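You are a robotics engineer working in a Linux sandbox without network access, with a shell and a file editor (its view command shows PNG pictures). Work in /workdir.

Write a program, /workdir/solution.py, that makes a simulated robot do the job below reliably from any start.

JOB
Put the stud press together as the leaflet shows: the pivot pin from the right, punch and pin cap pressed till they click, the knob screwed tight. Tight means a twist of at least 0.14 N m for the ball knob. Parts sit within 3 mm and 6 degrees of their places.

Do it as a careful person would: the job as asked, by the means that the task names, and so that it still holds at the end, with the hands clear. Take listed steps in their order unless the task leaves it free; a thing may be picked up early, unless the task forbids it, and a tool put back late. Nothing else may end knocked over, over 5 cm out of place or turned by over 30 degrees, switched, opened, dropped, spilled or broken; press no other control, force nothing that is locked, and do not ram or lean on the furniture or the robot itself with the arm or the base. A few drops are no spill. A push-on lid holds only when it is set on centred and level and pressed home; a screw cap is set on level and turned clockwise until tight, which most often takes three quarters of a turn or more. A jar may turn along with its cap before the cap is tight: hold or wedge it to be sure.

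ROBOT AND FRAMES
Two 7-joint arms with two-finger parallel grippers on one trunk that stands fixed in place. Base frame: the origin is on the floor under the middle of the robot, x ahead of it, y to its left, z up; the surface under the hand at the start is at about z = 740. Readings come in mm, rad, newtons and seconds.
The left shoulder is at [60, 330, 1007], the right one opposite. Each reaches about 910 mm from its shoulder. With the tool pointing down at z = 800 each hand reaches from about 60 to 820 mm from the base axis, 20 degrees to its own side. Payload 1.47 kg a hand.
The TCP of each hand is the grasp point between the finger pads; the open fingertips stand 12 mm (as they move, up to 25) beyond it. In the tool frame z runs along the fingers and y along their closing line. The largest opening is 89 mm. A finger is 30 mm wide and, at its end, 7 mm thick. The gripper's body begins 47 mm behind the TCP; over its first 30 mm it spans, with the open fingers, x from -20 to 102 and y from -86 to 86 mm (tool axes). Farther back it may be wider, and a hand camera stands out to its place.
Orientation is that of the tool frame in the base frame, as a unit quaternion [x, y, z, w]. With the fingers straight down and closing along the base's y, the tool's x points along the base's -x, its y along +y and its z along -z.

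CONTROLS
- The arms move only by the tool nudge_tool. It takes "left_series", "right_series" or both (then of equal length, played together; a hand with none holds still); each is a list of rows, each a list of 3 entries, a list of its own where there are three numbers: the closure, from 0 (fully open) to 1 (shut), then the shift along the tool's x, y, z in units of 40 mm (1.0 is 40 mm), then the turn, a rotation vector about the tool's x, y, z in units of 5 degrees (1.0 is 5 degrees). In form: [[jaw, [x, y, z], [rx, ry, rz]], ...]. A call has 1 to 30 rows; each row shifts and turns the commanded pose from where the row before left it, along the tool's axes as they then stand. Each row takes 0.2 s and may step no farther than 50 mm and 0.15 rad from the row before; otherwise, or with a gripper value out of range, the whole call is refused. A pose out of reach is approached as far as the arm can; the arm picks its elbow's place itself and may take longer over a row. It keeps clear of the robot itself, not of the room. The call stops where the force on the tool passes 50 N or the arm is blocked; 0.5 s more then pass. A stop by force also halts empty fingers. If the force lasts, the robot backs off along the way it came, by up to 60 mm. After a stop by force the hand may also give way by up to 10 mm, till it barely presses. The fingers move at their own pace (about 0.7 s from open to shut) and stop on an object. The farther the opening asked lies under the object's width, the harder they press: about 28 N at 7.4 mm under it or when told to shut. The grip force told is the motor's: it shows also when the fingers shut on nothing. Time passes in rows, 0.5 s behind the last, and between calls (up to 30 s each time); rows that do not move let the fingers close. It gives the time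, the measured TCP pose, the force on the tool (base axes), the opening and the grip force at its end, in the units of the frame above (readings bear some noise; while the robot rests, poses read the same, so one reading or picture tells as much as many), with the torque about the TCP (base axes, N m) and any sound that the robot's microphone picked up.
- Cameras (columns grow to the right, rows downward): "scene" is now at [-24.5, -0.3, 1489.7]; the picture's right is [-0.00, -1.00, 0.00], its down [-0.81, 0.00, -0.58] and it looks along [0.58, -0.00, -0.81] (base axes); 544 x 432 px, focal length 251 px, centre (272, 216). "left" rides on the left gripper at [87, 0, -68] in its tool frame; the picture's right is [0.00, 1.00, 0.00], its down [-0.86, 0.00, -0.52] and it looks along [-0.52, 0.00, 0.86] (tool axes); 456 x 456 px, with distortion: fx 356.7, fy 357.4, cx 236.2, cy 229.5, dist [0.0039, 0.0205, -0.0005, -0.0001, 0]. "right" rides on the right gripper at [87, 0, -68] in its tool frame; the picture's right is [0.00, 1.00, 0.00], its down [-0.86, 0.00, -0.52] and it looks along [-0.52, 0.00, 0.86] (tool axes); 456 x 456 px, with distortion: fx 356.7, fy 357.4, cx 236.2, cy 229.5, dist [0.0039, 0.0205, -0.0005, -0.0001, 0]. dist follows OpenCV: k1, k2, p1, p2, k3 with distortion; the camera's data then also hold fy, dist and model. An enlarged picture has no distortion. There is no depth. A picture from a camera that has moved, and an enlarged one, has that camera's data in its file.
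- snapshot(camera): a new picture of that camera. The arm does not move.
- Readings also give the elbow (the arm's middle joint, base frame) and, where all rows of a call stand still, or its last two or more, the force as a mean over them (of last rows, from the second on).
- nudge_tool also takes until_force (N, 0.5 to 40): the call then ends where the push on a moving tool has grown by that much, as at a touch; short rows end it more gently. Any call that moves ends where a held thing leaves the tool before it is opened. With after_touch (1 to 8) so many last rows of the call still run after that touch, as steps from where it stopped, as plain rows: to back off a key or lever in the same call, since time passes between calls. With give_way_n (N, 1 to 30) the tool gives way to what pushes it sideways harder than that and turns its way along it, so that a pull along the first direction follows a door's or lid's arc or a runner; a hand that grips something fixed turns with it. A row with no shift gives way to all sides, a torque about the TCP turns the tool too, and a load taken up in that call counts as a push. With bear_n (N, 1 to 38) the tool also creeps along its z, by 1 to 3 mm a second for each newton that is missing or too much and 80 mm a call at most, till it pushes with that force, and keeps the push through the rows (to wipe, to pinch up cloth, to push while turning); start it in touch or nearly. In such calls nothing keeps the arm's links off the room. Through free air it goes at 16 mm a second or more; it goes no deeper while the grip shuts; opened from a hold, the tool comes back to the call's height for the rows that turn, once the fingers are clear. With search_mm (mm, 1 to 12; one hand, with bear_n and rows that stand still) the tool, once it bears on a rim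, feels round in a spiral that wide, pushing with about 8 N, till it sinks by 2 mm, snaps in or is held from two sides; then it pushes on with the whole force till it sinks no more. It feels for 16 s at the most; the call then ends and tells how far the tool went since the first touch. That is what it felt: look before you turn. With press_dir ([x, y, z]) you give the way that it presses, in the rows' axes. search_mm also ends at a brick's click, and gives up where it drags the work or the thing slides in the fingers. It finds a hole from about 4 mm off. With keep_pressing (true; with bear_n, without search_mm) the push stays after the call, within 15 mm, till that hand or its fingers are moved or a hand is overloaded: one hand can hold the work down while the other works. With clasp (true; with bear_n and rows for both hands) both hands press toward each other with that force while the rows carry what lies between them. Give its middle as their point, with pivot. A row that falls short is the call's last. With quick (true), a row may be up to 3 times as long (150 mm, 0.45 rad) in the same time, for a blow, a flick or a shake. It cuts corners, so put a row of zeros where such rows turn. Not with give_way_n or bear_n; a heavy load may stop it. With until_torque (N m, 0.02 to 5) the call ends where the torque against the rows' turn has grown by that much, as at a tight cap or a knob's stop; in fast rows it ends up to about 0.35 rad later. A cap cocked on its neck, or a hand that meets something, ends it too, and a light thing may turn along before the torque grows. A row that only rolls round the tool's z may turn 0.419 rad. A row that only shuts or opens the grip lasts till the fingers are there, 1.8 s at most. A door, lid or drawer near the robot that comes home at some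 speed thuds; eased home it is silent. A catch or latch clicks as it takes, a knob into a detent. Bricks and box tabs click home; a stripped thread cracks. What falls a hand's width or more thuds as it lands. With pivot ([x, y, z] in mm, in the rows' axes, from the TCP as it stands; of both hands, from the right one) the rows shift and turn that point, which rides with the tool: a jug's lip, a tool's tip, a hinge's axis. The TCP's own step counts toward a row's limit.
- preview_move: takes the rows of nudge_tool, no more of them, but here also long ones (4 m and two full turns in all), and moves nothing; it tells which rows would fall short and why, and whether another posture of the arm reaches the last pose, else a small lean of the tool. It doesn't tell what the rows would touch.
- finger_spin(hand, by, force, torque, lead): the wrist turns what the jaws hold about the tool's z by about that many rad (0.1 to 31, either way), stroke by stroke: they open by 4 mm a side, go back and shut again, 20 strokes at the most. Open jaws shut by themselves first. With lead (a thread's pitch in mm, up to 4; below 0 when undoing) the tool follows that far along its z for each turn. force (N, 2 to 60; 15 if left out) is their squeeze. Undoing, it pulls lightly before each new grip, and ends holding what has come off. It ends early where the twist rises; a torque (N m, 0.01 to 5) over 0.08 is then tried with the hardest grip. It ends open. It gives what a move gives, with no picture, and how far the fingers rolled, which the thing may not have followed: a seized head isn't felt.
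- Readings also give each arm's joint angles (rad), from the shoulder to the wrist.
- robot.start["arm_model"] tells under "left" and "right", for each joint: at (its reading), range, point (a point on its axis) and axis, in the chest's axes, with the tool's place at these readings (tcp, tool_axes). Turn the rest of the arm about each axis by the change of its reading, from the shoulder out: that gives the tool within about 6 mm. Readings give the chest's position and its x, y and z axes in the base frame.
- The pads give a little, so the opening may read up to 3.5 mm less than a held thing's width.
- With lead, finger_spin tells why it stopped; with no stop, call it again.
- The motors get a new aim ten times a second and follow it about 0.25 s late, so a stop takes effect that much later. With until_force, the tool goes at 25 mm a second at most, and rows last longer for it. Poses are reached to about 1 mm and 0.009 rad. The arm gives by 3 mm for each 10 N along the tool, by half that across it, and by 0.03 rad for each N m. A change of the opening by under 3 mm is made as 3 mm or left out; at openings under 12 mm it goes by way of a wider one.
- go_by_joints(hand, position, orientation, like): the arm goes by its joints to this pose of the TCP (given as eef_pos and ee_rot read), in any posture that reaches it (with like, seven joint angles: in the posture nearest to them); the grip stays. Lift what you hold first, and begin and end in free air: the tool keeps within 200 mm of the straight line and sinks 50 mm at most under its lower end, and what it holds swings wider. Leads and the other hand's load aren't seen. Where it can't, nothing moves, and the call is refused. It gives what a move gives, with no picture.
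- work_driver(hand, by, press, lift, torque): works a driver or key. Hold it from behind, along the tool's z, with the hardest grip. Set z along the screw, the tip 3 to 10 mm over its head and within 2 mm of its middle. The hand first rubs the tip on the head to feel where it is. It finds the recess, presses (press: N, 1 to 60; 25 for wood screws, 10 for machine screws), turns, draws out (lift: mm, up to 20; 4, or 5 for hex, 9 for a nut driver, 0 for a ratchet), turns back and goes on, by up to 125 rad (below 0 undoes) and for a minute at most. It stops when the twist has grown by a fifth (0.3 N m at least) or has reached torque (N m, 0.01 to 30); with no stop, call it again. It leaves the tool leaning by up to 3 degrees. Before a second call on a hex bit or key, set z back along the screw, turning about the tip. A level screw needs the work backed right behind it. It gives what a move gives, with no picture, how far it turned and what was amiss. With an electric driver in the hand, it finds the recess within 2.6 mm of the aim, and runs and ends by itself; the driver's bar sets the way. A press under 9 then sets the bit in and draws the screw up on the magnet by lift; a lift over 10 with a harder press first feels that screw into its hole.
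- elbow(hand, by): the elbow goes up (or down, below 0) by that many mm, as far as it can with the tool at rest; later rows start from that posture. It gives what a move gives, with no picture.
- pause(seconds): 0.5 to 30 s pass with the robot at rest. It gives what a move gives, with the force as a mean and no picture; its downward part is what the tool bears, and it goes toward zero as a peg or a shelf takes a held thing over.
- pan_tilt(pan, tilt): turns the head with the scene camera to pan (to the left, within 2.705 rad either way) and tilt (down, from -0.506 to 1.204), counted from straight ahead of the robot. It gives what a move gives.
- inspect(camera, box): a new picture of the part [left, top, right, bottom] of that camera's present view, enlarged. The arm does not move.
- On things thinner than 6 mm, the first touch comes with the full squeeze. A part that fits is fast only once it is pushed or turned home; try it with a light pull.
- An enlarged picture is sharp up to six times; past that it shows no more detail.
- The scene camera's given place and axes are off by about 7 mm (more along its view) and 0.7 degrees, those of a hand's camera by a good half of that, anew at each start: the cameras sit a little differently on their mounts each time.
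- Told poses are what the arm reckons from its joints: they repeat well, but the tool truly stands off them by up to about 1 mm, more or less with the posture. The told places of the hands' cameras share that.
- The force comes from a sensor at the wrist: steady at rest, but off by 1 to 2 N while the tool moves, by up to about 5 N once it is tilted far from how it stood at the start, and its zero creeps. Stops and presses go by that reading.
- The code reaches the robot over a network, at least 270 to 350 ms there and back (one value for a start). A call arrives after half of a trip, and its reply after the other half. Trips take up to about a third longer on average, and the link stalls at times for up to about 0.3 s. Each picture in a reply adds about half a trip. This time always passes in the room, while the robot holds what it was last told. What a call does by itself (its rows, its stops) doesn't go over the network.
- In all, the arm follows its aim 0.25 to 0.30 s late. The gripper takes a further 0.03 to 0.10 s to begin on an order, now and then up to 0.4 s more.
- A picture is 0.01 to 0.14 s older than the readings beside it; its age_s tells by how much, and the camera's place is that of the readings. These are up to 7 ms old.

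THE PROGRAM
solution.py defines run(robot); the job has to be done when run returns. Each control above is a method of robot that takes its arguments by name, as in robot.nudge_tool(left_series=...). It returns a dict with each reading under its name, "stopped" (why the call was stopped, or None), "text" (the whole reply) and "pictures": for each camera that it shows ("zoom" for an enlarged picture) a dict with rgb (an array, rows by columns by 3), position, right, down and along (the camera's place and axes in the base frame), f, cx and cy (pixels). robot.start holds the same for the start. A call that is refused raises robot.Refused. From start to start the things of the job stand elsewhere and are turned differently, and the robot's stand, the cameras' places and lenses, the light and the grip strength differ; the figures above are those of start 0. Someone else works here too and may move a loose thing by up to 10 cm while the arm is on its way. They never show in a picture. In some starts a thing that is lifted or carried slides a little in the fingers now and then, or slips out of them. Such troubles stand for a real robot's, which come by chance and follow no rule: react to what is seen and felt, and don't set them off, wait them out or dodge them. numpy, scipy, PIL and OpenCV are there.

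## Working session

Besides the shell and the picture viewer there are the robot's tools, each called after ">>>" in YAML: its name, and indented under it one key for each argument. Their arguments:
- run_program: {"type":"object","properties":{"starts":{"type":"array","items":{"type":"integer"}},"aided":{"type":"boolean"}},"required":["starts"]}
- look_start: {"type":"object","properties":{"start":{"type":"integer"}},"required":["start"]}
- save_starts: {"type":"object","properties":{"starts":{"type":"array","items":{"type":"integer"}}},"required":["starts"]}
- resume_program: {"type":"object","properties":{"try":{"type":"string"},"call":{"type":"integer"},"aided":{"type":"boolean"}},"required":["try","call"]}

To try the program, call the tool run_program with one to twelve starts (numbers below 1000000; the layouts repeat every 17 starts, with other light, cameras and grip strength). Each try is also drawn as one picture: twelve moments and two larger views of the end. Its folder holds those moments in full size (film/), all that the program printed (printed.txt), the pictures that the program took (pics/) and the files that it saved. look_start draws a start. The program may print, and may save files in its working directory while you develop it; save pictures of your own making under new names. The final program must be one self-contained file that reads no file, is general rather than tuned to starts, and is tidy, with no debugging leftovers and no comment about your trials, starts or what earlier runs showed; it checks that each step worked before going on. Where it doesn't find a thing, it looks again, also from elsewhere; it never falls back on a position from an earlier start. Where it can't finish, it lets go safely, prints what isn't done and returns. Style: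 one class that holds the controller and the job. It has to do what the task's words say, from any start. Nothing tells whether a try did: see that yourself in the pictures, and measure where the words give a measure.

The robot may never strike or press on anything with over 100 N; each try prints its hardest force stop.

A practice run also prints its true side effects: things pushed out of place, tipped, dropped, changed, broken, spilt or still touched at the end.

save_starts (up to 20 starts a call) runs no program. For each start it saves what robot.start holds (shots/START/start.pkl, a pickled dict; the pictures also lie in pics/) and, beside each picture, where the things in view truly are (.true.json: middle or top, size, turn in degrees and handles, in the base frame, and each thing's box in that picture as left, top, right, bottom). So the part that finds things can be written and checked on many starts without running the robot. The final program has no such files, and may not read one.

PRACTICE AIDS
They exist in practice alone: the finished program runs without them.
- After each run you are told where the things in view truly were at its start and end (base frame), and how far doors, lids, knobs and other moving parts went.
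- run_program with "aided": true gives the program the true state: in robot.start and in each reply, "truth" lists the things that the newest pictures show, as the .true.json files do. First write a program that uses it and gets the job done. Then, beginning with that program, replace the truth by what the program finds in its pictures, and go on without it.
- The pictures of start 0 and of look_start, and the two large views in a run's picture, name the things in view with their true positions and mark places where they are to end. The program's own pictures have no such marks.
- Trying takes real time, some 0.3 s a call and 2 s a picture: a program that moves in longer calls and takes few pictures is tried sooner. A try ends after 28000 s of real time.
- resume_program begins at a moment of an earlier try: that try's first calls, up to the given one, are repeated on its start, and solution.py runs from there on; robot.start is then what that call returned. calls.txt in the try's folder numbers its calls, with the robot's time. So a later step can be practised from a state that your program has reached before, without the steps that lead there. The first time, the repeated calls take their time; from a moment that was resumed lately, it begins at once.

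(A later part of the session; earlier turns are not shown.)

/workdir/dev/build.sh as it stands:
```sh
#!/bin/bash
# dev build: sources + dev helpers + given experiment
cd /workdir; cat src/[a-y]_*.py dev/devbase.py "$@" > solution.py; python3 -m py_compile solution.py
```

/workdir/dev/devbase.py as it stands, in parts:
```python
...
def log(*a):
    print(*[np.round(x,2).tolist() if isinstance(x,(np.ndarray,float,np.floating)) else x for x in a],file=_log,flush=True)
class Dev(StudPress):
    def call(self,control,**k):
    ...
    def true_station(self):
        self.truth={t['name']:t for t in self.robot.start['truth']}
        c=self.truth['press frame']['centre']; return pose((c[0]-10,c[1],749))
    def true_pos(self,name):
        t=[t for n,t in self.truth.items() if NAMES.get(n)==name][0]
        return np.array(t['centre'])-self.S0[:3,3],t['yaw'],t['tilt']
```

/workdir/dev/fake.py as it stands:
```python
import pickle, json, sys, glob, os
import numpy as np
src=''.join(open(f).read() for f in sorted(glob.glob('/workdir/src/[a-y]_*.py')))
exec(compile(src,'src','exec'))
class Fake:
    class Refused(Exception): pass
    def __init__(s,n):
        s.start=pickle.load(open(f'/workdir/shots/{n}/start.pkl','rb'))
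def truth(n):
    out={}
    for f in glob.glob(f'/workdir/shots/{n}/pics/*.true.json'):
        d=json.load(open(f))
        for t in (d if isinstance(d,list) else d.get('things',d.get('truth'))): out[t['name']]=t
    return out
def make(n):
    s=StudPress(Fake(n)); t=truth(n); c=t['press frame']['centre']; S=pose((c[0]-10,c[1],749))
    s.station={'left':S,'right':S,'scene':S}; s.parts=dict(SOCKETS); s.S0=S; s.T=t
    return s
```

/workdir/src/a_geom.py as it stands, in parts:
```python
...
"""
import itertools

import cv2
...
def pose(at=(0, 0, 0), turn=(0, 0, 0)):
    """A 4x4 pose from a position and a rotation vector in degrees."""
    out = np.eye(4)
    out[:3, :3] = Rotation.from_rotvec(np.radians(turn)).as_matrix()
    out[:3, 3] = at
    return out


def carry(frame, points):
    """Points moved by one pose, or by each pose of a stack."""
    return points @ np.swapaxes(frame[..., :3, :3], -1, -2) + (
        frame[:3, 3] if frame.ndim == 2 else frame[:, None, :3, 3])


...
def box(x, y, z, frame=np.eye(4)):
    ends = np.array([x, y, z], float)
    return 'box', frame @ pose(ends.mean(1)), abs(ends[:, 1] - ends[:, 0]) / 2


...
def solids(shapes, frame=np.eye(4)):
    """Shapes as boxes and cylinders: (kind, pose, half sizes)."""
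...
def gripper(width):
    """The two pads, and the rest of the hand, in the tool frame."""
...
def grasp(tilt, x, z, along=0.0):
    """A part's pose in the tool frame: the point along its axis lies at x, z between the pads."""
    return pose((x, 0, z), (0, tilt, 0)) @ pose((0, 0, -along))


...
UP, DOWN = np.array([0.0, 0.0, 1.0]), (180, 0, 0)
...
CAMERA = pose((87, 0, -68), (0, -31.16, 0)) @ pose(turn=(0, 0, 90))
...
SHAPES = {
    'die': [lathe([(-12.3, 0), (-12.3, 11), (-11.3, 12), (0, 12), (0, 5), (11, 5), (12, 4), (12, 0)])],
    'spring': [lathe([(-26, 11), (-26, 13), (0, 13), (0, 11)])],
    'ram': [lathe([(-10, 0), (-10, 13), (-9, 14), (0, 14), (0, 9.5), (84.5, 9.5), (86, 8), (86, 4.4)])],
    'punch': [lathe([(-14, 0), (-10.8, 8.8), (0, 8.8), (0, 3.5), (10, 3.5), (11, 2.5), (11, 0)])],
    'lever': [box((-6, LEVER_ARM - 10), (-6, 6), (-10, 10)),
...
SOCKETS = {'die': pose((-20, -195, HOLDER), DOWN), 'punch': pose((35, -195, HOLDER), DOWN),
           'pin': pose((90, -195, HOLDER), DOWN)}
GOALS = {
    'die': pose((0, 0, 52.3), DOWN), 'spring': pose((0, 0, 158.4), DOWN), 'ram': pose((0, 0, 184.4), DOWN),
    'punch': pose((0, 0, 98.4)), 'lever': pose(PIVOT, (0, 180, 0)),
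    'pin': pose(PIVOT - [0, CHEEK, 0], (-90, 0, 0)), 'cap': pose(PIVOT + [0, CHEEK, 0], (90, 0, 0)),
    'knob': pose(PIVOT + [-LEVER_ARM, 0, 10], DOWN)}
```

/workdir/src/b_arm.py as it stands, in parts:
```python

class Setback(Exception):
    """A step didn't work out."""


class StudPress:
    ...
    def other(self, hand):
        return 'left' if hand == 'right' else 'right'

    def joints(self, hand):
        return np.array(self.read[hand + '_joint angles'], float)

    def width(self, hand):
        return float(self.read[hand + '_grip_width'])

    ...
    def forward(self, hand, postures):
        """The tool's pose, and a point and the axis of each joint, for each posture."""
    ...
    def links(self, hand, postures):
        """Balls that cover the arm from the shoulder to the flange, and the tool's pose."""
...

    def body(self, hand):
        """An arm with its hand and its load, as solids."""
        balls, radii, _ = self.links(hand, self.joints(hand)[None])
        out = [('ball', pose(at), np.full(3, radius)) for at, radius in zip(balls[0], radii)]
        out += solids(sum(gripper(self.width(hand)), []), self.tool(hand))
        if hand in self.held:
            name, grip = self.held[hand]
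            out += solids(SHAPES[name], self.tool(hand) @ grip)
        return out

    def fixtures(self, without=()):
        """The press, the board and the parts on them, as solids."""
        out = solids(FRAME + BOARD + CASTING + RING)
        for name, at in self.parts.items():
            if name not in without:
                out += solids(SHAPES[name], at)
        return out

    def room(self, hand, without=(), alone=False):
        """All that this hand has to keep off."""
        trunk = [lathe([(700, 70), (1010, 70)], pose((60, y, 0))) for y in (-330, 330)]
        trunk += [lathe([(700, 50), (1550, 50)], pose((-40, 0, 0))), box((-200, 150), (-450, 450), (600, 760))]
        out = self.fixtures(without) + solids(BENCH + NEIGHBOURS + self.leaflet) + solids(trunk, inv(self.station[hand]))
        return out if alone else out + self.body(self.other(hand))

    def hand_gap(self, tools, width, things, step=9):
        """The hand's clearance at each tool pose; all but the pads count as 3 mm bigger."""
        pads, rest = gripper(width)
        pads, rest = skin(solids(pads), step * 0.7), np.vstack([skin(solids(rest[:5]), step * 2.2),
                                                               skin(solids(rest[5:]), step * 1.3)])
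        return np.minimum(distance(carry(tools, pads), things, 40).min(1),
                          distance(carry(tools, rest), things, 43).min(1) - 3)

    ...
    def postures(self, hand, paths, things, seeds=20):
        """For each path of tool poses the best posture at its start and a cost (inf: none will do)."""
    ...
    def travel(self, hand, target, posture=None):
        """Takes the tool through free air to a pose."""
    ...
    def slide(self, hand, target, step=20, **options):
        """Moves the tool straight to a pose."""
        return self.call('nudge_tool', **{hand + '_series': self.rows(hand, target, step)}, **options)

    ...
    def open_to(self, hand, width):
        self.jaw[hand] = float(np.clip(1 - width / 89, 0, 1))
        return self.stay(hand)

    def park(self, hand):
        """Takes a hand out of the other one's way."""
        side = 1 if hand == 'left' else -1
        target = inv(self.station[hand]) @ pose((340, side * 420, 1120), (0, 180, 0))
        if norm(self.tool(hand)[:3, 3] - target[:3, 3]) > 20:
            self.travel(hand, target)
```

```bash
cd /workdir && cat runs/011_start10/log.txt | cut -c1-420
```

```text
#1 t2 go_by l [-129.9, 410.3, 371.1] w 88.8 F [0.0, 0.1, 0.4]  ('dq', 0.04, [1.5, -1.3, -0.6, 2.0, -0.8, 2.2, -2.4]) 
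#2 t4 go_by r [-61.1, -197.2, 516.9] w 88.8 F [0.2, 0.4, 0.0]  ('dq', 0.01, [0.9, -0.0, -0.5, 1.2, 0.1, 2.1, -2.6]) 
#3 t6 go_by r [-65.5, -180.5, 555.4] w 88.8 F [0.8, 0.2, 0.0]  ('dq', 0.02, [0.6, 0.4, -0.6, 0.3, 0.4, 2.6, -2.7]) 
#4 t8 go_by r [-33.4, -117.5, 445.3] w 88.8 F [0.1, 0.2, -0.1]  ('dq', 0.03, [0.8, 0.0, -0.4, 1.3, 0.1, 1.9, -2.8]) 
#5 t11 go_by r [-165.4, -58.6, 245.9] w 88.8 F [0.0, -0.1, -0.1]  ('dq', 0.01, [1.0, -0.3, -0.1, 2.3, -0.2, 1.2, -2.8]) 
#6 t12 go_by r [-69.8, -40.1, 59.8] w 88.8 F [-0.3, -0.2, -0.2]  ('dq', 0.01, [0.6, 0.2, 0.1, 2.3, -0.0, 0.6, -2.4]) 
#7 t13 nudge r [-69.4, -39.7, 60.2] w 88.8 F [0.1, -0.1, 0.0]   
#8 t15 nudge r [-69.4, -39.7, 60.2] w 88.8 F [0.5, 0.1, 0.1]   
#9 t16 nudge r [-69.4, -39.7, 60.2] w 88.8 F [0.0, 0.2, 0.1]   
#10 t17 nudge r [-70.5, -39.9, 60.1] w 88.8 F [0.3, 0.0, 0.1]   
#11 t18 nudge r [-70.5, -39.9, 60.0] w 88.8 F [0.1, 0.1, 0.2]   
#12 t19 nudge r [-71.6, -39.9, 60.4] w 88.8 F [0.3, 0.1, 0.0]   
#13 t20 nudge r [-71.6, -40.0, 60.3] w 88.8 F [0.0, 0.2, -0.2]   
#14 t21 nudge r [-72.7, -39.8, 60.2] w 88.8 F [0.3, 0.0, -0.3]   
#15 t22 nudge r [-72.7, -39.9, 60.1] w 88.8 F [0.2, -0.2, -0.1]   
#16 t23 nudge r [-73.4, -43.6, 60.1] w 88.8 F [-0.1, 0.0, -0.3]   
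#17 pause 
[-73.3, -43.1, 60.2]
#18 t26 nudge r [-72.8, -37.8, 60.3] w 88.8 F [0.2, -0.1, 0.1]   
#19 pause 
[-72.8, -38.0, 60.3]
#20 t28 nudge r [-73.4, -57.6, 59.9] w 88.8 F [0.2, -0.1, 0.2]   
#21 pause 
[-73.2, -57.7, 59.7]
#22 t31 nudge r [-72.6, -38.0, 59.8] w 88.8 F [0.2, 0.2, -0.1]   
#23 pause 
[-72.7, -37.9, 60.0]
#24 t34 nudge r [-72.7, -37.9, 60.0] w 0.0 F [0.2, 0.0, 0.1]   
#25 t35 nudge r [-70.4, -29.5, 52.1] w 0.0 F [0.2, 0.0, 0.4]   
#26 t38 nudge r [-70.4, -30.1, 45.4] w 0.0 F [0.2, -0.1, 0.6] {'until_force': 5}  stopped in row 10 (right hand): the force on the tool changed by as much as was asked; the commanded pose now lies on the row's line, as far along as the tool got
#27 t39 nudge r [-70.4, -30.1, 45.4] w 0.0 F [0.4, -0.3, 0.6]   
#28 t40 nudge r [-70.4, -30.1, 45.4] w 0.0 F [-1.1, -1.1, 4.3]   
#29 t42 nudge r [-70.3, -30.1, 45.3] w 0.0 F [-0.9, -1.3, 4.1]   
#30 t43 nudge r [-70.3, -30.0, 45.3] w 0.0 F [-2.5, -2.9, 8.7]   
#31 t44 nudge r [-70.2, -30.0, 45.3] w 0.0 F [-2.6, -2.6, 8.7]   
#32 t45 nudge r [-70.5, -30.0, 51.5] w 0.0 F [0.1, -0.2, 0.0]   
#33 t47 nudge r [-70.5, -30.0, 51.4] w 0.0 F [-0.1, 0.0, 0.0]   
#34 t48 nudge r [-70.3, -30.1, 45.3] w 0.0 F [0.1, -0.2, 0.1] {'until_force': 3}  stopped in row 3 (right hand): the force on the tool changed by as much as was asked; the commanded pose now lies on the row's line, as far along as the tool got
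#35 t50 nudge r [-70.3, -30.0, 45.3] w 0.0 F [0.4, 0.0, 0.6]   
#36 t51 nudge r [-70.7, -30.4, 55.4] w 0.0 F [0.1, -0.1, 0.3]   
#37 t52 nudge r [-70.7, -30.3, 55.4] w 0.0 F [0.1, 0.0, 0.1]   
#38 t55 nudge r [-70.1, -29.7, 45.0] w 0.0 F [-6.9, -6.6, 20.1] {'bear_n': 20}  
dict_keys(['stopped', 'text', 'time', 'left_eef_pos', 'left_ee_rot', 'left_ft_force', 'left_mean force', 'left_ft_torque', 'left_grip_width', 'left_gripper_force', 'left_joint angles', 'left_elbow', 'right_eef_pos', 'right_ee_rot', 'right_ft_force', 'right_mean force', 'right_ft_torque', 'right_grip_width', 'right_gripper_force', 'right_joint angles', 'right_elbow', "right joints allow a turn about the tool's z of", 
#39 t57 nudge r [-70.0, -29.6, 45.0] w 0.0 F [-6.6, -6.5, 19.9]   
#40 t58 nudge r [-70.9, -29.9, 46.4] w 0.0 F [0.2, 0.0, 0.4]   
#41 t60 nudge r [-70.8, -29.9, 46.7] w 0.0 F [0.4, 0.1, 0.0]   
#42 t61 nudge r [-69.7, -30.8, 99.6] w 0.0 F [0.2, -0.1, -0.1]   
#43 inspect right
{'position': array([315.9, -19.4, 915.4]), 'right': array([2.e-04, 1.e+00, 8.e-03]), 'down': array([ 0.8567, -0.0043,  0.5159]), 'along': array([ 0.516 ,  0.0068, -0.8566]), 'f': 358.5, 'cx': 235.9, 'cy': 229.2, 'age_s': 0.024} (456, 456, 3) ['stopped', 'text', '1.01 times; it has an f, cx and cy of its own', 'truth', 'pictures']
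[[-0.0022, -0.8567, -0.516, 85.5992], [1.0, -0.0029, 0.0006, 0.6798], [-0.002, -0.5159, 0.8566, -68.0977], [0.0, 0.0, 0.0, 1.0]] [[0.0, -0.8557, -0.5174, 87.0], [1.0, 0.0, 0.0, 0.0], [0.0, -0.5174, 0.8557, -68.0], [0.0, 0.0, 0.0, 1.0]]
#44 inspect right
[100, 100, 140, 140] 4073.4 1552.4 1473.4 (456, 456, 3)
#45 inspect right
[100, 100, 300, 150] 814.4 310.3 465.6 (456, 456, 3)
#46 inspect REFUSED 500 is not a number from 0 to 456
#47 inspect REFUSED -30 is not a number from 0 to 456
#48 inspect scene
573.5 195.8 191.5 (432, 544, 3)
```

```bash
cd /workdir
cat > src/d_job.py <<'EOF'

    # ------------------------------------------------------------ taking parts

    def best(self, hand, options, things, widths, tries=24):
        """Of (label, path) options the one with the most room and the best posture: cost, label, path, posture."""
        paths = np.array([path for _, path in options])
        gaps = np.min([self.hand_gap(paths.reshape(-1, 4, 4), width, things) for width in widths], axis=0)
        gaps = gaps.reshape(len(paths), -1)
        costs = np.maximum(10 - gaps, 0).mean(1) * 0.25 + np.where(gaps.min(1) > 0.4, 0, np.inf)
        order = [i for i in np.argsort(costs)[:tries] if np.isfinite(costs[i])]
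        found = [(costs[i] + cost, *options[i], posture)
                 for i, (cost, posture) in zip(order, self.postures(hand, paths[order], things) if order else [])]
        return min(found + [(np.inf, None, None, None)], key=lambda option: option[0])

    def spins(self, name):
        return [pose(turn=(0, 0, turn)) for turn in range(0, 360, 360 if name == 'lever' else 15)]

    def plan_pick(self, hand, name, grip, width):
        options = []
        for spin in self.spins(name):
            tool = self.parts[name] @ spin @ inv(grip)
            options.append((spin, [tool @ pose((0, 0, -back)) for back in (55, 25, 0)]))
        return self.best(hand, options, self.room(hand, [name]), (width + SPARE, width))

    def plan_fit(self, hand, name, grip, width, alone=False):
        options = []
        for spin in self.spins(name):
            hover, home = (GOALS[name] @ pose((0, 0, -back)) @ spin @ inv(grip) for back in (HOVER[name], 0))
            options.append((spin, [hover @ pose((0, 0, -45)), hover, home]))
        return self.best(hand, options, self.room(hand, [name], alone), (width + 8, width))

    def close(self, hand, width):
        """Shuts the fingers and tells whether they hold something this wide."""
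        self.open_to(hand, 0)
        return -4 < self.width(hand) - width < 2

    def pick(self, hand, name, grip, width):
        cost, spin, path, posture = self.plan_pick(hand, name, grip, width)
        if path is None:
            raise Setback(f'the {hand} hand finds no room at the {name}')
        self.open_to(hand, width + SPARE)
        self.travel(hand, path[0], posture)
        self.slide(hand, path[-1] @ pose((0, 0, -10)))
        self.slide(hand, path[-1], 5)
        if not self.close(hand, width):
            raise Setback(f'missed the {name}')
        self.held[hand] = name, inv(self.tool(hand)) @ self.parts.pop(name) @ spin

    def let_go(self, hand, back=50):
        name, grip = self.held.pop(hand)
        self.parts[name] = self.tool(hand) @ grip
        self.open_to(hand, self.width(hand) + 12)
        self.slide(hand, self.tool(hand) @ pose((0, 0, -back)), 12)
EOF
cat >> src/a_geom.py <<'EOF'
HOVER = {'die': 17, 'spring': 10, 'ram': 92, 'punch': 0, 'lever': 30, 'pin': 46, 'cap': 16, 'knob': 18}
SPARE = 20
EOF
cat > /tmp/t1.py <<'EOF'
exec(open('/workdir/dev/fake.py').read())
import time
np.set_printoptions(precision=2,suppress=True,linewidth=160)
def spin(S): return round(np.degrees(np.arctan2(S[1,0],S[0,0])))
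for n in (10,16,6,2,0,1,4,5):
  s=make(n); print(n,s.S0[:3,3])
  for h in s.hands: s.read[h+'_joint angles']=[1.5,-1.3,-0.65,2.03,-0.8,2.2,-2.37]
  for h in s.hands:
    T=s.S0@s.forward(h,s.joints(h)[None])[0][0]; s.read[h+'_eef_pos']=T[:3,3]; s.read[h+'_ee_rot']=Rotation.from_matrix(T[:3,:3]).as_quat()
  for name,G,w in [('die',grasp(-90,-17,14.5),24),('die',grasp(-80,-18.7,15),24),('die',grasp(-70,-20.2,16),24),('punch',grasp(90,16.5,17),17.6),('pin',grasp(0,0,26),20),('cap',grasp(0,0,26),18),('ram',grasp(0,0,25.7),28),('lever',pose((-90,0,16)),12),('lever',pose((90,0,16),(0,0,180)),12)]:
    out=[]
    for h in s.hands:
        t=time.time(); c,sp,path,q=s.plan_fit(h,name,G,w,True)
        o=f'{h[0]} fit {c:.2f}'+(f' z{path[-1][:3,2]} x{path[-1][:3,0]}' if path is not None else '')
        if name=='die':
            c,sp,path,q=s.plan_pick(h,name,G,w); o+=f' pick {c:.2f}'+(f' z{path[-1][:3,2]}' if path is not None else '')
        out.append(o)
    if n in (10,0): print(' ',name,*out,f'{time.time()-t:.1f}s')
    else: print(' ',name,*[' '.join(x for x in o.split() if x[0] in 'lrfp0123456789i' and ']' not in x)[:11] for o in out],end='')
  print()
EOF
python3 /tmp/t1.py
```

```text
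10 [470.  10. 749.]
  die l fit 3.95 z[ 0.5  -0.87 -0.  ] x[ 0. -0.  1.] pick inf z[ 1. -0. -0.] r fit 2.01 z[ 0.5  -0.87 -0.  ] x[ 0. -0.  1.] pick inf z[ 1. -0. -0.] 0.1s
  die l fit 1.55 z[ 0.49  0.85 -0.17] x[0.09 0.15 0.98] pick 1.97 z[ 0.95 -0.25 -0.17] r fit 1.83 z[ 0.49 -0.85 -0.17] x[ 0.09 -0.15  0.98] pick 2.85 z[ 0.49 -0.85 -0.17] 0.2s
  die l fit 1.66 z[ 0.47  0.81 -0.34] x[0.17 0.3  0.94] pick 1.39 z[ 0.94 -0.   -0.34] r fit 1.67 z[ 0.47 -0.81 -0.34] x[ 0.17 -0.3   0.94] pick inf z[ 0.94 -0.   -0.34] 0.2s
  punch l fit 2.48 z[0.71 0.71 0.  ] x[-0. -0.  1.] r fit 1.25 z[ 0.5  -0.87  0.  ] x[-0.  0.  1.] 0.1s
  pin l fit inf z[0. 1. 0.] x[1. 0. 0.] r fit 1.11 z[0. 1. 0.] x[ 0.26 -0.    0.97] 0.2s
  cap l fit 1.11 z[ 0. -1.  0.] x[0.5  0.   0.87] r fit inf z[ 0. -1.  0.] x[1. 0. 0.] 0.1s
  ram l fit 0.66 z[ 0. -0. -1.] x[-1. -0.  0.] r fit 0.58 z[ 0. -0. -1.] x[-1. -0.  0.] 0.1s
  lever l fit 0.26 z[ 0.  0. -1.] x[-1.  0. -0.] r fit 0.24 z[ 0.  0. -1.] x[-1.  0. -0.] 0.0s
  lever l fit 0.43 z[ 0.  0. -1.] x[ 1. -0.  0.] r fit 0.43 z[ 0.  0. -1.] x[ 1. -0.  0.] 0.0s

16 [420.  10. 749.]
  die l fit 3.31  r fit 2.02   die l fit 1.74  r fit 2.04   die l fit 1.73  r fit 1.85   punch l fit 2.69  r fit 1.15   pin l fit inf 1 r fit 1.09   cap l fit 1.10  r fit inf 0  ram l fit 0.55  r fit 0.51   lever l fit 0.19  r fit 0.20   lever l fit 0.44  r fit 0.44 
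6 [470. -40. 749.]
  die l fit 2.71  r fit 2.04   die l fit 1.46  r fit 1.91   die l fit 1.65  r fit 1.69   punch l fit 2.25  r fit 1.23   pin l fit inf 1 r fit 1.11   cap l fit 1.11  r fit inf 0  ram l fit 0.57  r fit 0.70   lever l fit 0.23  r fit 0.18   lever l fit 0.44  r fit 0.42 
2 [420.  10. 749.]
  die l fit 3.31  r fit 2.02   die l fit 1.74  r fit 2.03   die l fit 1.73  r fit 1.84   punch l fit 2.70  r fit 1.15   pin l fit inf 1 r fit 1.09   cap l fit 1.10  r fit inf 0  ram l fit 0.55  r fit 0.51   lever l fit 0.19  r fit 0.20   lever l fit 0.44  r fit 0.44 
0 [470. -40. 749.]
  die l fit 2.71 z[ 0.5  -0.87 -0.  ] x[ 0. -0.  1.] pick inf z[ 1. -0. -0.] r fit 2.04 z[ 0.5  -0.87 -0.  ] x[ 0. -0.  1.] pick inf z[ 1. -0. -0.] 0.1s
  die l fit 1.46 z[ 0.7   0.7  -0.17] x[0.12 0.12 0.98] pick 1.86 z[ 0.95 -0.25 -0.17] r fit 1.91 z[ 0.49 -0.85 -0.17] x[ 0.09 -0.15  0.98] pick inf z[ 0.98 -0.   -0.17] 0.2s
  die l fit 1.65 z[ 0.66  0.66 -0.34] x[0.24 0.24 0.94] pick 1.39 z[ 0.66 -0.66 -0.34] r fit 1.69 z[ 0.47 -0.81 -0.34] x[ 0.17 -0.3   0.94] pick 2.18 z[ 0.47 -0.81 -0.34] 0.2s
  punch l fit 2.26 z[0.71 0.71 0.  ] x[-0. -0.  1.] r fit 1.23 z[ 0.5  -0.87  0.  ] x[-0.  0.  1.] 0.1s
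  pin l fit inf z[0. 1. 0.] x[1. 0. 0.] r fit 1.11 z[0. 1. 0.] x[ 0.26 -0.    0.97] 0.2s
  cap l fit 1.11 z[ 0. -1.  0.] x[0.26 0.   0.97] r fit inf z[ 0. -1.  0.] x[1. 0. 0.] 0.1s
  ram l fit 0.57 z[ 0. -0. -1.] x[-1. -0.  0.] r fit 0.70 z[ 0. -0. -1.] x[1. 0. 0.] 0.1s
  lever l fit 0.23 z[ 0.  0. -1.] x[-1.  0. -0.] r fit 0.18 z[ 0.  0. -1.] x[-1.  0. -0.] 0.0s
  lever l fit 0.44 z[ 0.  0. -1.] x[ 1. -0.  0.] r fit 0.42 z[ 0.  0. -1.] x[ 1. -0.  0.] 0.0s

1 [420.  10. 749.]
  die l fit 3.31  r fit 2.02   die l fit 1.74  r fit 2.03   die l fit 1.73  r fit 1.85   punch l fit 2.69  r fit 1.15   pin l fit inf 1 r fit 1.09   cap l fit 1.10  r fit inf 0  ram l fit 0.55  r fit 0.51   lever l fit 0.19  r fit 0.20   lever l fit 0.44  r fit 0.44 
4 [420.  60. 749.]
  die l fit inf 0 r fit inf 0  die l fit 2.01  r fit 1.88   die l fit 1.83  r fit 1.74   punch l fit 2.85  r fit 2.47   pin l fit inf 1 r fit 1.10   cap l fit 1.09  r fit inf 0  ram l fit 0.45  r fit 0.52   lever l fit 0.16  r fit 0.23   lever l fit 0.43  r fit 0.45 
5 [520.  60. 749.]
  die l fit 2.98  r fit inf 0  die l fit 1.46  r fit 1.59   die l fit 1.65  r fit 1.55   punch l fit 2.20  r fit 2.26   pin l fit inf 1 r fit 1.13   cap l fit 1.12  r fit inf 0  ram l fit 0.70  r fit 0.78   lever l fit 0.23  r fit 0.36   lever l fit 0.41  r fit 0.45 
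```

```bash
cd /workdir && cat >> dev/devbase.py <<'EOF'
    def see(self,name=None,box=None):
        if box is None:
            r=self.call('snapshot',camera='scene')
        else: r=self.call('inspect',camera='scene',box=box)
        if name: log('  TRUE',name,*self.true_pos(name))
    def zoom(self,cam,point,radius):
        if cam=='scene':
            p=self.robot.start['pictures']['scene']; C=np.eye(4); C[:3,:3]=np.c_[p['right'],p['down'],p['along']]; C[:3,3]=p['position']; C=inv(self.S0)@C; W,H=544,432
        else: p=self.robot.start['pictures'][cam]; C=self.tool(cam)@CAMERA; W=H=456
        x,y,z=carry(inv(C),np.array([point],float))[0]; u,v,r=p['cx']+p['f']*x/z,p['cy']+p['f']*y/z,p['f']*radius/z
        b=[int(np.clip(a,0,m)) for a,m in zip((u-r,v-r,u+r,v+r),(W,H,W,H))]
        return self.call('inspect',camera=cam,box=b)
    def true_parts(self):
        self.parts=dict(SOCKETS)
        for n,(h,turn) in {'ram':(10,(0,0,0)),'spring':(0,DOWN),'cap':(0,DOWN),'knob':(0,DOWN)}.items():
            self.parts[n]=pose(self.true_pos(n)[0]*[1,1,0]+[0,0,h],turn)
        c,yaw,_=self.true_pos('lever')
        self.parts['lever']=pose((c[0],c[1],10),(0,0,yaw+90))@pose((83.5,0,0),(0,180,0))
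EOF
cat > dev/e2.py <<'EOF'
def run(robot):
    s=Dev(robot); S=s.S0=s.true_station()
    s.station={'left':S,'right':S@pose((1.2,1.3,-1.3))}
    s.true_parts()
    s.park('left'); s.park('right')
    h='right'
    for G in (grasp(-80,-18.7,15),grasp(-70,-20.2,16)):
        log([ (s.plan_pick(k,'die',G,24)[0],s.plan_fit(k,'die',G,24)[0]) for k in s.hands])
    G=grasp(-80,-18.7,15)
    s.pick(h,'die',G,24)
    s.zoom(h,SOCKETS['die'][:3,3],40)
    s.slide(h,pose((0,0,40))@s.tool(h))
    p=(s.tool(h)@s.held[h][1])[:3,3]
    s.zoom(h,p,40); s.zoom('scene',p,40); s.see('die')
    cost,spin,path,q=s.plan_fit(h,'die',s.held[h][1],24)
    s.travel(h,path[0],q); s.slide(h,path[1],10)
    s.zoom(h,(0,0,60),40); s.see('die')
    s.slide(h,pose((0,0,-3))@path[2],2,until_force=4)
    log((s.tool(h)@s.held[h][1])[:3,3]); s.see('die')
    s.zoom(h,(0,0,60),40)
    s.let_go(h); s.see('die')
    s.zoom(h,(0,0,60),40)
    G=grasp(0,0,10,-0)
    s.park(h)
    h='left'
    s.pick(h,'spring',grasp(0,0,34),26)
    s.slide(h,pose((0,0,40))@s.tool(h)); s.see('spring')
    p=(s.tool(h)@s.held[h][1])[:3,3]
    s.zoom(h,p,40)
    cost,spin,path,q=s.plan_fit(h,'spring',s.held[h][1],26)
    s.travel(h,path[0],q); s.slide(h,path[1],10)
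    s.zoom(h,(0,0,160),40); s.see('spring')
    s.slide(h,pose((0,0,-3))@path[2],2,until_force=4)
    log((s.tool(h)@s.held[h][1])[:3,3]); s.see('spring')
    s.let_go(h); s.see('spring')
    s.zoom(h,(0,0,160),40)
EOF
dev/build.sh dev/e2.py
```

```text
(no output)
```

>>> run_program:
  starts: [10]
  aided: true

```text
start 10: the program crashed; ended at 7 s after 3 calls; force stops 0; side effects: none; picture: runs/012_start10/film.png
truly, at the start (base frame, mm): cup die middle [450.0, -185.0, 791.0], turned -90.0 degrees; return spring middle [502.0, 187.0, 762.0], turned 178.0 degrees; press ram middle [385.0, 115.0, 797.0], turned 103.0 degrees; press lever middle [476.0, -105.0, 765.0], turned -90.0 degrees; pivot pin middle [560.0, -185.0, 777.0], turned 90.0 degrees; stud punch middle [505.0, -185.0, 792.0], turned -90.0 degrees; pin cap middle [458.0, 190.0, 756.0], turned -12.0 degrees; ball knob middle [468.0, 122.0, 768.0], turned 131.0 degrees; press frame middle [480.0, 10.0, 857.0], turned -90.0 degrees; press board middle [475.0, 10.0, 765.0], turned -90.0 degrees; folded teal t-shirt middle [485.0, 386.0, 770.0], turned -89.0 degrees; yellow t-shirt middle [410.0, -377.0, 766.0], its own corners (two of the hem, then the upper outer ends) [[466.0, -332.0, 760.0], [463.0, -364.0, 745.0], [407.0, -349.0, 745.0], [464.0, -481.0, 745.0]], the middle of its top edge [376.0, -393.0, 748.0], 23% lying open; folded teal t-shirt middle [491.0, 391.0, 750.0], turned -91.0 degrees
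truly, at the end (base frame, mm): cup die middle [450.0, -185.0, 791.0], turned -90.0 degrees; return spring middle [502.0, 187.0, 762.0], turned 178.0 degrees; press ram middle [385.0, 115.0, 797.0], turned 103.0 degrees; press lever middle [476.0, -105.0, 765.0], turned -90.0 degrees; pivot pin middle [560.0, -185.0, 777.0], turned 90.0 degrees; stud punch middle [505.0, -185.0, 792.0], turned -90.0 degrees; pin cap middle [458.0, 190.0, 756.0], turned -12.0 degrees; ball knob middle [468.0, 122.0, 768.0], turned 131.0 degrees; yellow t-shirt middle [410.0, -377.0, 766.0], its own corners (two of the hem, then the upper outer ends) [[466.0, -332.0, 760.0], [463.0, -364.0, 745.0], [407.0, -349.0, 745.0], [464.0, -481.0, 745.0]], the middle of its top edge [376.0, -393.0, 748.0], 23% lying open; folded teal t-shirt middle [485.0, 386.0, 770.0], turned -89.0 degrees; folded teal t-shirt middle [491.0, 391.0, 750.0], turned -91.0 degrees; shirt tray middle [520.0, -385.0, 760.0], turned -90.0 degrees; address label middle [583.0, -635.0, 815.0], turned -90.0 degrees
Traceback (most recent call last):
  File "solution.py", line 618, in run
    s.pick(h,'die',G,24)
    ~~~~~~^^^^^^^^^^^^^^
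  File "solution.py", line 549, in pick
    self.travel(hand, path[0], posture)
    ~~~~~~~~~~~^^^^^^^^^^^^^^^^^^^^^^^^
  File "solution.py", line 475, in travel
    raise Setback(f'a pose is out of reach of the {hand} arm')
<run_path>.Setback: a pose is out of reach of the right arm
```

```bash
cd /workdir && cat > dev/last.sh <<'EOF'
#!/bin/bash
d=$(ls -d /workdir/runs/* | tail -1); echo $d
grep -v '^#[0-9]* \(inspect\|snapshot\)' $d/log.txt | sed "s/('dq', \([0-9.]*\), \[.*\])/dq\1/; s/; the commanded pose now lies.*//; s/the force on the tool changed by as much as was asked/force/; s/ (\(left\|right\) hand)//" | cut -c1-${W:-230} | tail -n +${1:-1}
tail -5 $d/printed.txt
EOF
chmod +x dev/last.sh; dev/last.sh
```

```text
/workdir/runs/012_start10
#1 t2 go_by l [-130.0, 410.4, 370.7] w 88.8 F [0.1, -0.1, 0.4]  dq0.04 
#2 t4 go_by r [-131.6, -431.7, 371.5] w 88.8 F [0.1, -0.1, 0.2]  dq0.04 
[(np.float64(2.2139504643732444), np.float64(1.5637078847770098)), (np.float64(inf), np.float64(1.947001637829476))]
[(np.float64(1.3923473079855362), np.float64(1.9907868789393313)), (np.float64(1.7528208808144212), np.float64(1.7403492403700886))]
#3 t6 nudge r [-131.6, -431.3, 371.8] w 44.0 F [0.1, 0.3, 0.3]   
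    self.travel(hand, path[0], posture)
    ~~~~~~~~~~~^^^^^^^^^^^^^^^^^^^^^^^^
  File "solution.py", line 475, in travel
    raise Setback(f'a pose is out of reach of the {hand} arm')
<run_path>.Setback: a pose is out of reach of the right arm
```

```bash
cd /workdir && python3 - <<'EOF'
import re
p='src/b_arm.py'; s=open(p).read()
old=s[s.index("    def body(self, hand):"):s.index("    def fixtures(self")]
new='''    def body(self, hand, posture=None):
        """An arm with its hand, as solids: as it stands, or in the given posture."""
        balls, radii, tools = self.links(hand, (self.joints(hand) if posture is None else posture)[None])
        tool = self.tool(hand) if posture is None else tools[0]
        out = [('ball', pose(at), np.full(3, radius)) for at, radius in zip(balls[0], radii)]
        return out + solids(sum(gripper(self.width(hand)), []), tool)

    def place(self, name):
        """A part's pose, wherever it is."""
        for hand, (held, grip) in self.held.items():
            if held == name:
                return self.tool(hand) @ grip
        return self.parts[name]

'''
s=s.replace(old,new)
s=s.replace("""        return out if alone else out + self.body(self.other(hand))
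""","""        if not alone:
            out += self.body(self.other(hand))
            name = self.held.get(self.other(hand), [None])[0]
            if name and name not in without:
                out += solids(SHAPES[name], self.place(name))
        return out
""")
open(p,'w').write(s)
EOF
cat >> src/a_geom.py <<'EOF'
# Grips as (the part's pose in the tool frame, its width there).  A part can be fitted from a grip
# on its head; a grip on its stem serves to pass it to the other hand the right way round.
HEAD_GRIPS = {
    'die': [(grasp(-70, -20.2, 16), 24), (grasp(-80, -18.7, 15), 24), (grasp(-90, -17, 14.5), 24)],
    'spring': [(grasp(0, 0, 32), 26), (grasp(-90, -18, 14), 26), (grasp(90, 18, 14), 26)],
    'ram': [(grasp(0, 0, 25.5), 28)],
    'punch': [(grasp(90, 16.7, 17.5), 17.6), (grasp(100, 16.7, 15), 17.6), (grasp(0, 0, 26.5), 17.6)],
    'lever': [(pose((-90, 0, 17)), 12), (pose((90, 0, 17), (0, 0, 180)), 12),
              (pose((-90, 0, 20), (90, 0, 0)), 20), (pose((-90, 0, 20), (-90, 0, 0)), 20)],
    'pin': [(grasp(0, 0, 26.5), 20), (grasp(-90, -17.5, 16.5), 20), (grasp(90, 17.5, 16.5), 20)],
    'cap': [(grasp(0, 0, 27), 18), (grasp(0, 0, 31.5), 18), (grasp(-90, -17.5, 17.5), 18), (grasp(90, 17.5, 17.5), 18)],
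    'knob': [(grasp(0, 0, 15, -22), 34)]}
STEM_GRIPS = {
    'die': [(grasp(180, 0, 26.5), 10)],
    'ram': [(grasp(180, 0, 0, 86), 19), (grasp(-90, 0, 16, 36), 19), (grasp(90, 0, 16, 36), 19)],
    'punch': [(grasp(180, 0, 26.5), 7)],
    'pin': [(grasp(180, 0, 0, 40), 8)],
    'cap': [(grasp(180, 0, 18.5), 18)]}
EOF
cat > src/d_job.py <<'EOF'

    # ------------------------------------------------------------ taking parts

    def best(self, hand, paths, things, widths, tries=24):
        """Of some paths the one with the most room and the best posture, as a plan."""
        paths = np.array(paths)
        gaps = np.min([self.hand_gap(paths.reshape(-1, 4, 4), width, things) for width in widths], axis=0)
        gaps = gaps.reshape(len(paths), -1)
        costs = np.maximum(10 - gaps, 0).mean(1) * 0.25 + np.where(gaps.min(1) > 0.4, 0, np.inf)
        order = [i for i in np.argsort(costs)[:tries] if np.isfinite(costs[i])]
        plans = [Plan(costs[i] + cost, paths[i], posture)
                 for i, (cost, posture) in zip(order, self.postures(hand, paths[order], things) if order else [])]
        return min([Plan(np.inf, None, None)] + plans, key=lambda plan: plan.cost)

    def spins(self, name):
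        return [pose(turn=(0, 0, turn)) for turn in range(0, 360, 360 if name == 'lever' else 15)]

    def plan_pick(self, hand, name, grip, width, at=None, things=None):
        at = self.place(name) if at is None else at
        paths = [[at @ spin @ inv(grip) @ pose((0, 0, -back)) for back in (55, 25, 0)] for spin in self.spins(name)]
        return self.best(hand, paths, things or self.room(hand, [name]), (width + SPARE, width))

    def plan_fit(self, hand, name, grip, width, alone=False):
        paths = []
        for spin in self.spins(name):
            hover, home = (GOALS[name] @ pose((0, 0, -back)) @ spin @ inv(grip) for back in (HOVER[name], 0))
            paths.append([hover @ pose((0, 0, -45)), hover, home])
        return self.best(hand, paths, self.room(hand, [name], alone), (width + 8, width))

    def close(self, hand, width):
        """Shuts the fingers and tells whether they hold something this wide."""
        self.open_to(hand, 0)
        return -4 < self.width(hand) - width < 2

    def pick(self, hand, name, grip, width):
        plan = self.plan_pick(hand, name, grip, width)
        if plan.path is None:
            raise Setback(f'the {hand} hand finds no room at the {name}')
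        self.open_to(hand, width + SPARE)
        self.travel(hand, plan.path[0], plan.posture)
        self.slide(hand, plan.path[-1] @ pose((0, 0, -10)))
        self.slide(hand, plan.path[-1], 5)
        if not self.close(hand, width):
            raise Setback(f'missed the {name}')
        if self.held.get(self.other(hand), [None])[0] == name:
            self.let_go(self.other(hand))
        self.held[hand] = name, grip
        self.parts.pop(name)

    def let_go(self, hand, back=50):
        name, grip = self.held.pop(hand)
        self.parts[name] = self.tool(hand) @ grip
        self.open_to(hand, self.width(hand) + 12)
        self.slide(hand, self.tool(hand) @ pose((0, 0, -back)), 12)

    def pass_over(self, giver, grips):
        """Holds a part out so that the other hand can take it with one of these grips."""
        taker, (name, grip) = self.other(giver), self.held[giver]
        side = 1 if giver == 'left' else -1
        offers = [[pose((x, 0, 290), (-side * pitch, 0, 0)) @ pose(turn=(0, 180, 0)) @ pose(turn=(0, 0, roll))]
                  for x in (-30,) for pitch in (90, 50, 10) for roll in range(0, 360, 45)]
        around = self.room(giver, alone=True)
        found = self.postures(giver, offers, around)
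        choices = []
        for i in np.argsort([cost for cost, _ in found]):
            cost, posture = found[i]
            if np.isfinite(cost) and sum(np.isfinite(choice[0]) for choice in choices) < 6:
                things = around + self.body(giver, posture)
                choices += [(cost + 0.3 * k + self.plan_pick(taker, name, *new, offers[i][0] @ grip, things).cost, i, k)
                            for k, new in enumerate(grips)]
        cost, i, k = min(choices + [(np.inf, 0, 0)])
        if not np.isfinite(cost):
            raise Setback(f"the {name} can't be passed on")
        self.park(taker)
        self.travel(giver, offers[i][0], found[i][1])
        self.pick(taker, name, *grips[k])

    def fetch(self, name, hands):
        """Gets a part into one of these hands so that it can be fitted; tells the hand."""
        fits = {(hand, k): self.plan_fit(hand, name, *grip, True).cost + 0.3 * k
                for hand in hands for k, grip in enumerate(HEAD_GRIPS[name])}
        fitter = min(fits, key=fits.get)[0]
        finals = [grip for k, grip in enumerate(HEAD_GRIPS[name]) if np.isfinite(fits[fitter, k])]
        stems = STEM_GRIPS.get(name, [])
        ways = [(cost, hand, HEAD_GRIPS[name][k], []) for (hand, k), cost in fits.items() if np.isfinite(cost)]
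        ways += [(10, self.other(fitter), grip, [finals]) for grip in stems]
        ways += [(20, fitter, grip, [stems, finals]) for grip in HEAD_GRIPS[name] if stems]
        costs = [cost + self.plan_pick(hand, name, *grip, things=self.room(hand, [name], True)).cost
                 for cost, hand, grip, _ in ways]
        if not np.isfinite(min(costs + [np.inf])):
            raise Setback(f'no hand can take the {name}')
        _, hand, grip, passes = ways[np.argmin(costs)]
        if self.other(hand) not in self.held:
            self.park(self.other(hand))
        self.pick(hand, name, *grip)
        self.slide(hand, pose(UP * 45) @ self.tool(hand))
        for grips in passes:
            self.pass_over(hand, grips)
            hand = self.other(hand)
        return hand
EOF
python3 - <<'EOF'
p='/workdir/src/b_arm.py'; s=open(p).read()
s=s.replace('''

class Setback(Exception):''','''

Plan = collections.namedtuple('Plan', 'cost path posture')


class Setback(Exception):''')
open(p,'w').write(s)
p='/workdir/src/a_geom.py'; s=open(p).read()
s=s.replace("import itertools\n","import collections\nimport itertools\n")
open(p,'w').write(s)
EOF
cat > dev/e2.py <<'EOF'
def look(s,h,name,r=40):
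    p=s.place(name)[:3,3]; s.zoom(h,p,r); s.see(name); log('  BELIEF',(s.place(name))[:3,3])
def run(robot):
    s=Dev(robot); S=s.S0=s.true_station()
    s.station={'left':S,'right':S@pose((1.2,1.3,-1.3))}
    s.true_parts(); s.leaflet=[box((190,480),(60,520),(-9,260))]
    s.park('left'); s.park('right')
    for name in ('die','spring','ram'):
        log('=====',name)
        h=s.fetch(name,s.hands)
        look(s,h,name)
        plan=s.plan_fit(h,name,s.held[h][1],s.width(h))
        s.park(s.other(h))
        s.travel(h,plan.path[0],plan.posture); s.slide(h,plan.path[1],10)
        look(s,h,name)
        s.slide(h,pose((0,0,-3))@plan.path[2],3,until_force=4)
        look(s,h,name)
        s.let_go(h); look(s,h,name)
EOF
dev/build.sh dev/e2.py
```

```text
(no output)
```

>>> run_program:
  starts: [10]
  aided: true

```text
start 10: the program crashed; ended at 122 s after 77 calls; force stops 0; side effects: press ram is still touched; picture: runs/013_start10/film.png
truly, at the start (base frame, mm): cup die middle [450.0, -185.0, 791.0], turned -90.0 degrees; return spring middle [502.0, 187.0, 762.0], turned 178.0 degrees; press ram middle [385.0, 115.0, 797.0], turned 103.0 degrees; press lever middle [476.0, -105.0, 765.0], turned -90.0 degrees; pivot pin middle [560.0, -185.0, 777.0], turned 90.0 degrees; stud punch middle [505.0, -185.0, 792.0], turned -90.0 degrees; pin cap middle [458.0, 190.0, 756.0], turned -12.0 degrees; ball knob middle [468.0, 122.0, 768.0], turned 131.0 degrees; press frame middle [480.0, 10.0, 857.0], turned -90.0 degrees; press board middle [475.0, 10.0, 765.0], turned -90.0 degrees; folded teal t-shirt middle [485.0, 386.0, 770.0], turned -89.0 degrees; yellow t-shirt middle [410.0, -377.0, 766.0], its own corners (two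 of the hem, then the upper outer ends) [[466.0, -332.0, 760.0], [463.0, -364.0, 745.0], [407.0, -349.0, 745.0], [464.0, -481.0, 745.0]], the middle of its top edge [376.0, -393.0, 748.0], 23% lying open; folded teal t-shirt middle [491.0, 391.0, 750.0], turned -91.0 degrees
truly, at the end (base frame, mm): cup die middle [470.0, 10.0, 801.0], turned -44.0 degrees; return spring middle [470.0, 10.0, 920.0], turned 44.0 degrees; press ram middle [439.0, 58.0, 1041.0], turned 3.0 degrees; press lever middle [477.0, -105.0, 765.0], turned -90.0 degrees; pivot pin middle [560.0, -185.0, 777.0], turned 90.0 degrees; stud punch middle [505.0, -185.0, 792.0], turned -90.0 degrees; pin cap middle [458.0, 190.0, 756.0], turned -12.0 degrees; ball knob middle [468.0, 122.0, 768.0], turned 131.0 degrees; press frame middle [480.0, 10.0, 857.0], turned -90.0 degrees; press board middle [475.0, 10.0, 765.0], turned -90.0 degrees; yellow t-shirt middle [410.0, -377.0, 766.0], its own corners (two of the hem, then the upper outer ends) [[466.0, -332.0, 760.0], [463.0, -364.0, 745.0], [407.0, -349.0, 745.0], [464.0, -481.0, 745.0]], the middle of its top edge [376.0, -393.0, 748.0], 23% lying open; folded teal t-shirt middle [485.0, 386.0, 770.0], turned -89.0 degrees; folded teal t-shirt middle [491.0, 391.0, 750.0], turned -91.0 degrees; shirt tray middle [520.0, -385.0, 760.0], turned -90.0 degrees; stud press leaflet middle [776.0, 308.0, 873.0], turned -87.0 degrees; address label middle [583.0, -635.0, 815.0], turned -90.0 degrees
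Traceback (most recent call last):
  File "solution.py", line 700, in run
    s.travel(h,plan.path[0],plan.posture); s.slide(h,plan.path[1],10)
               ~~~~~~~~~^^^
TypeError: 'NoneType' object is not subscriptable
```

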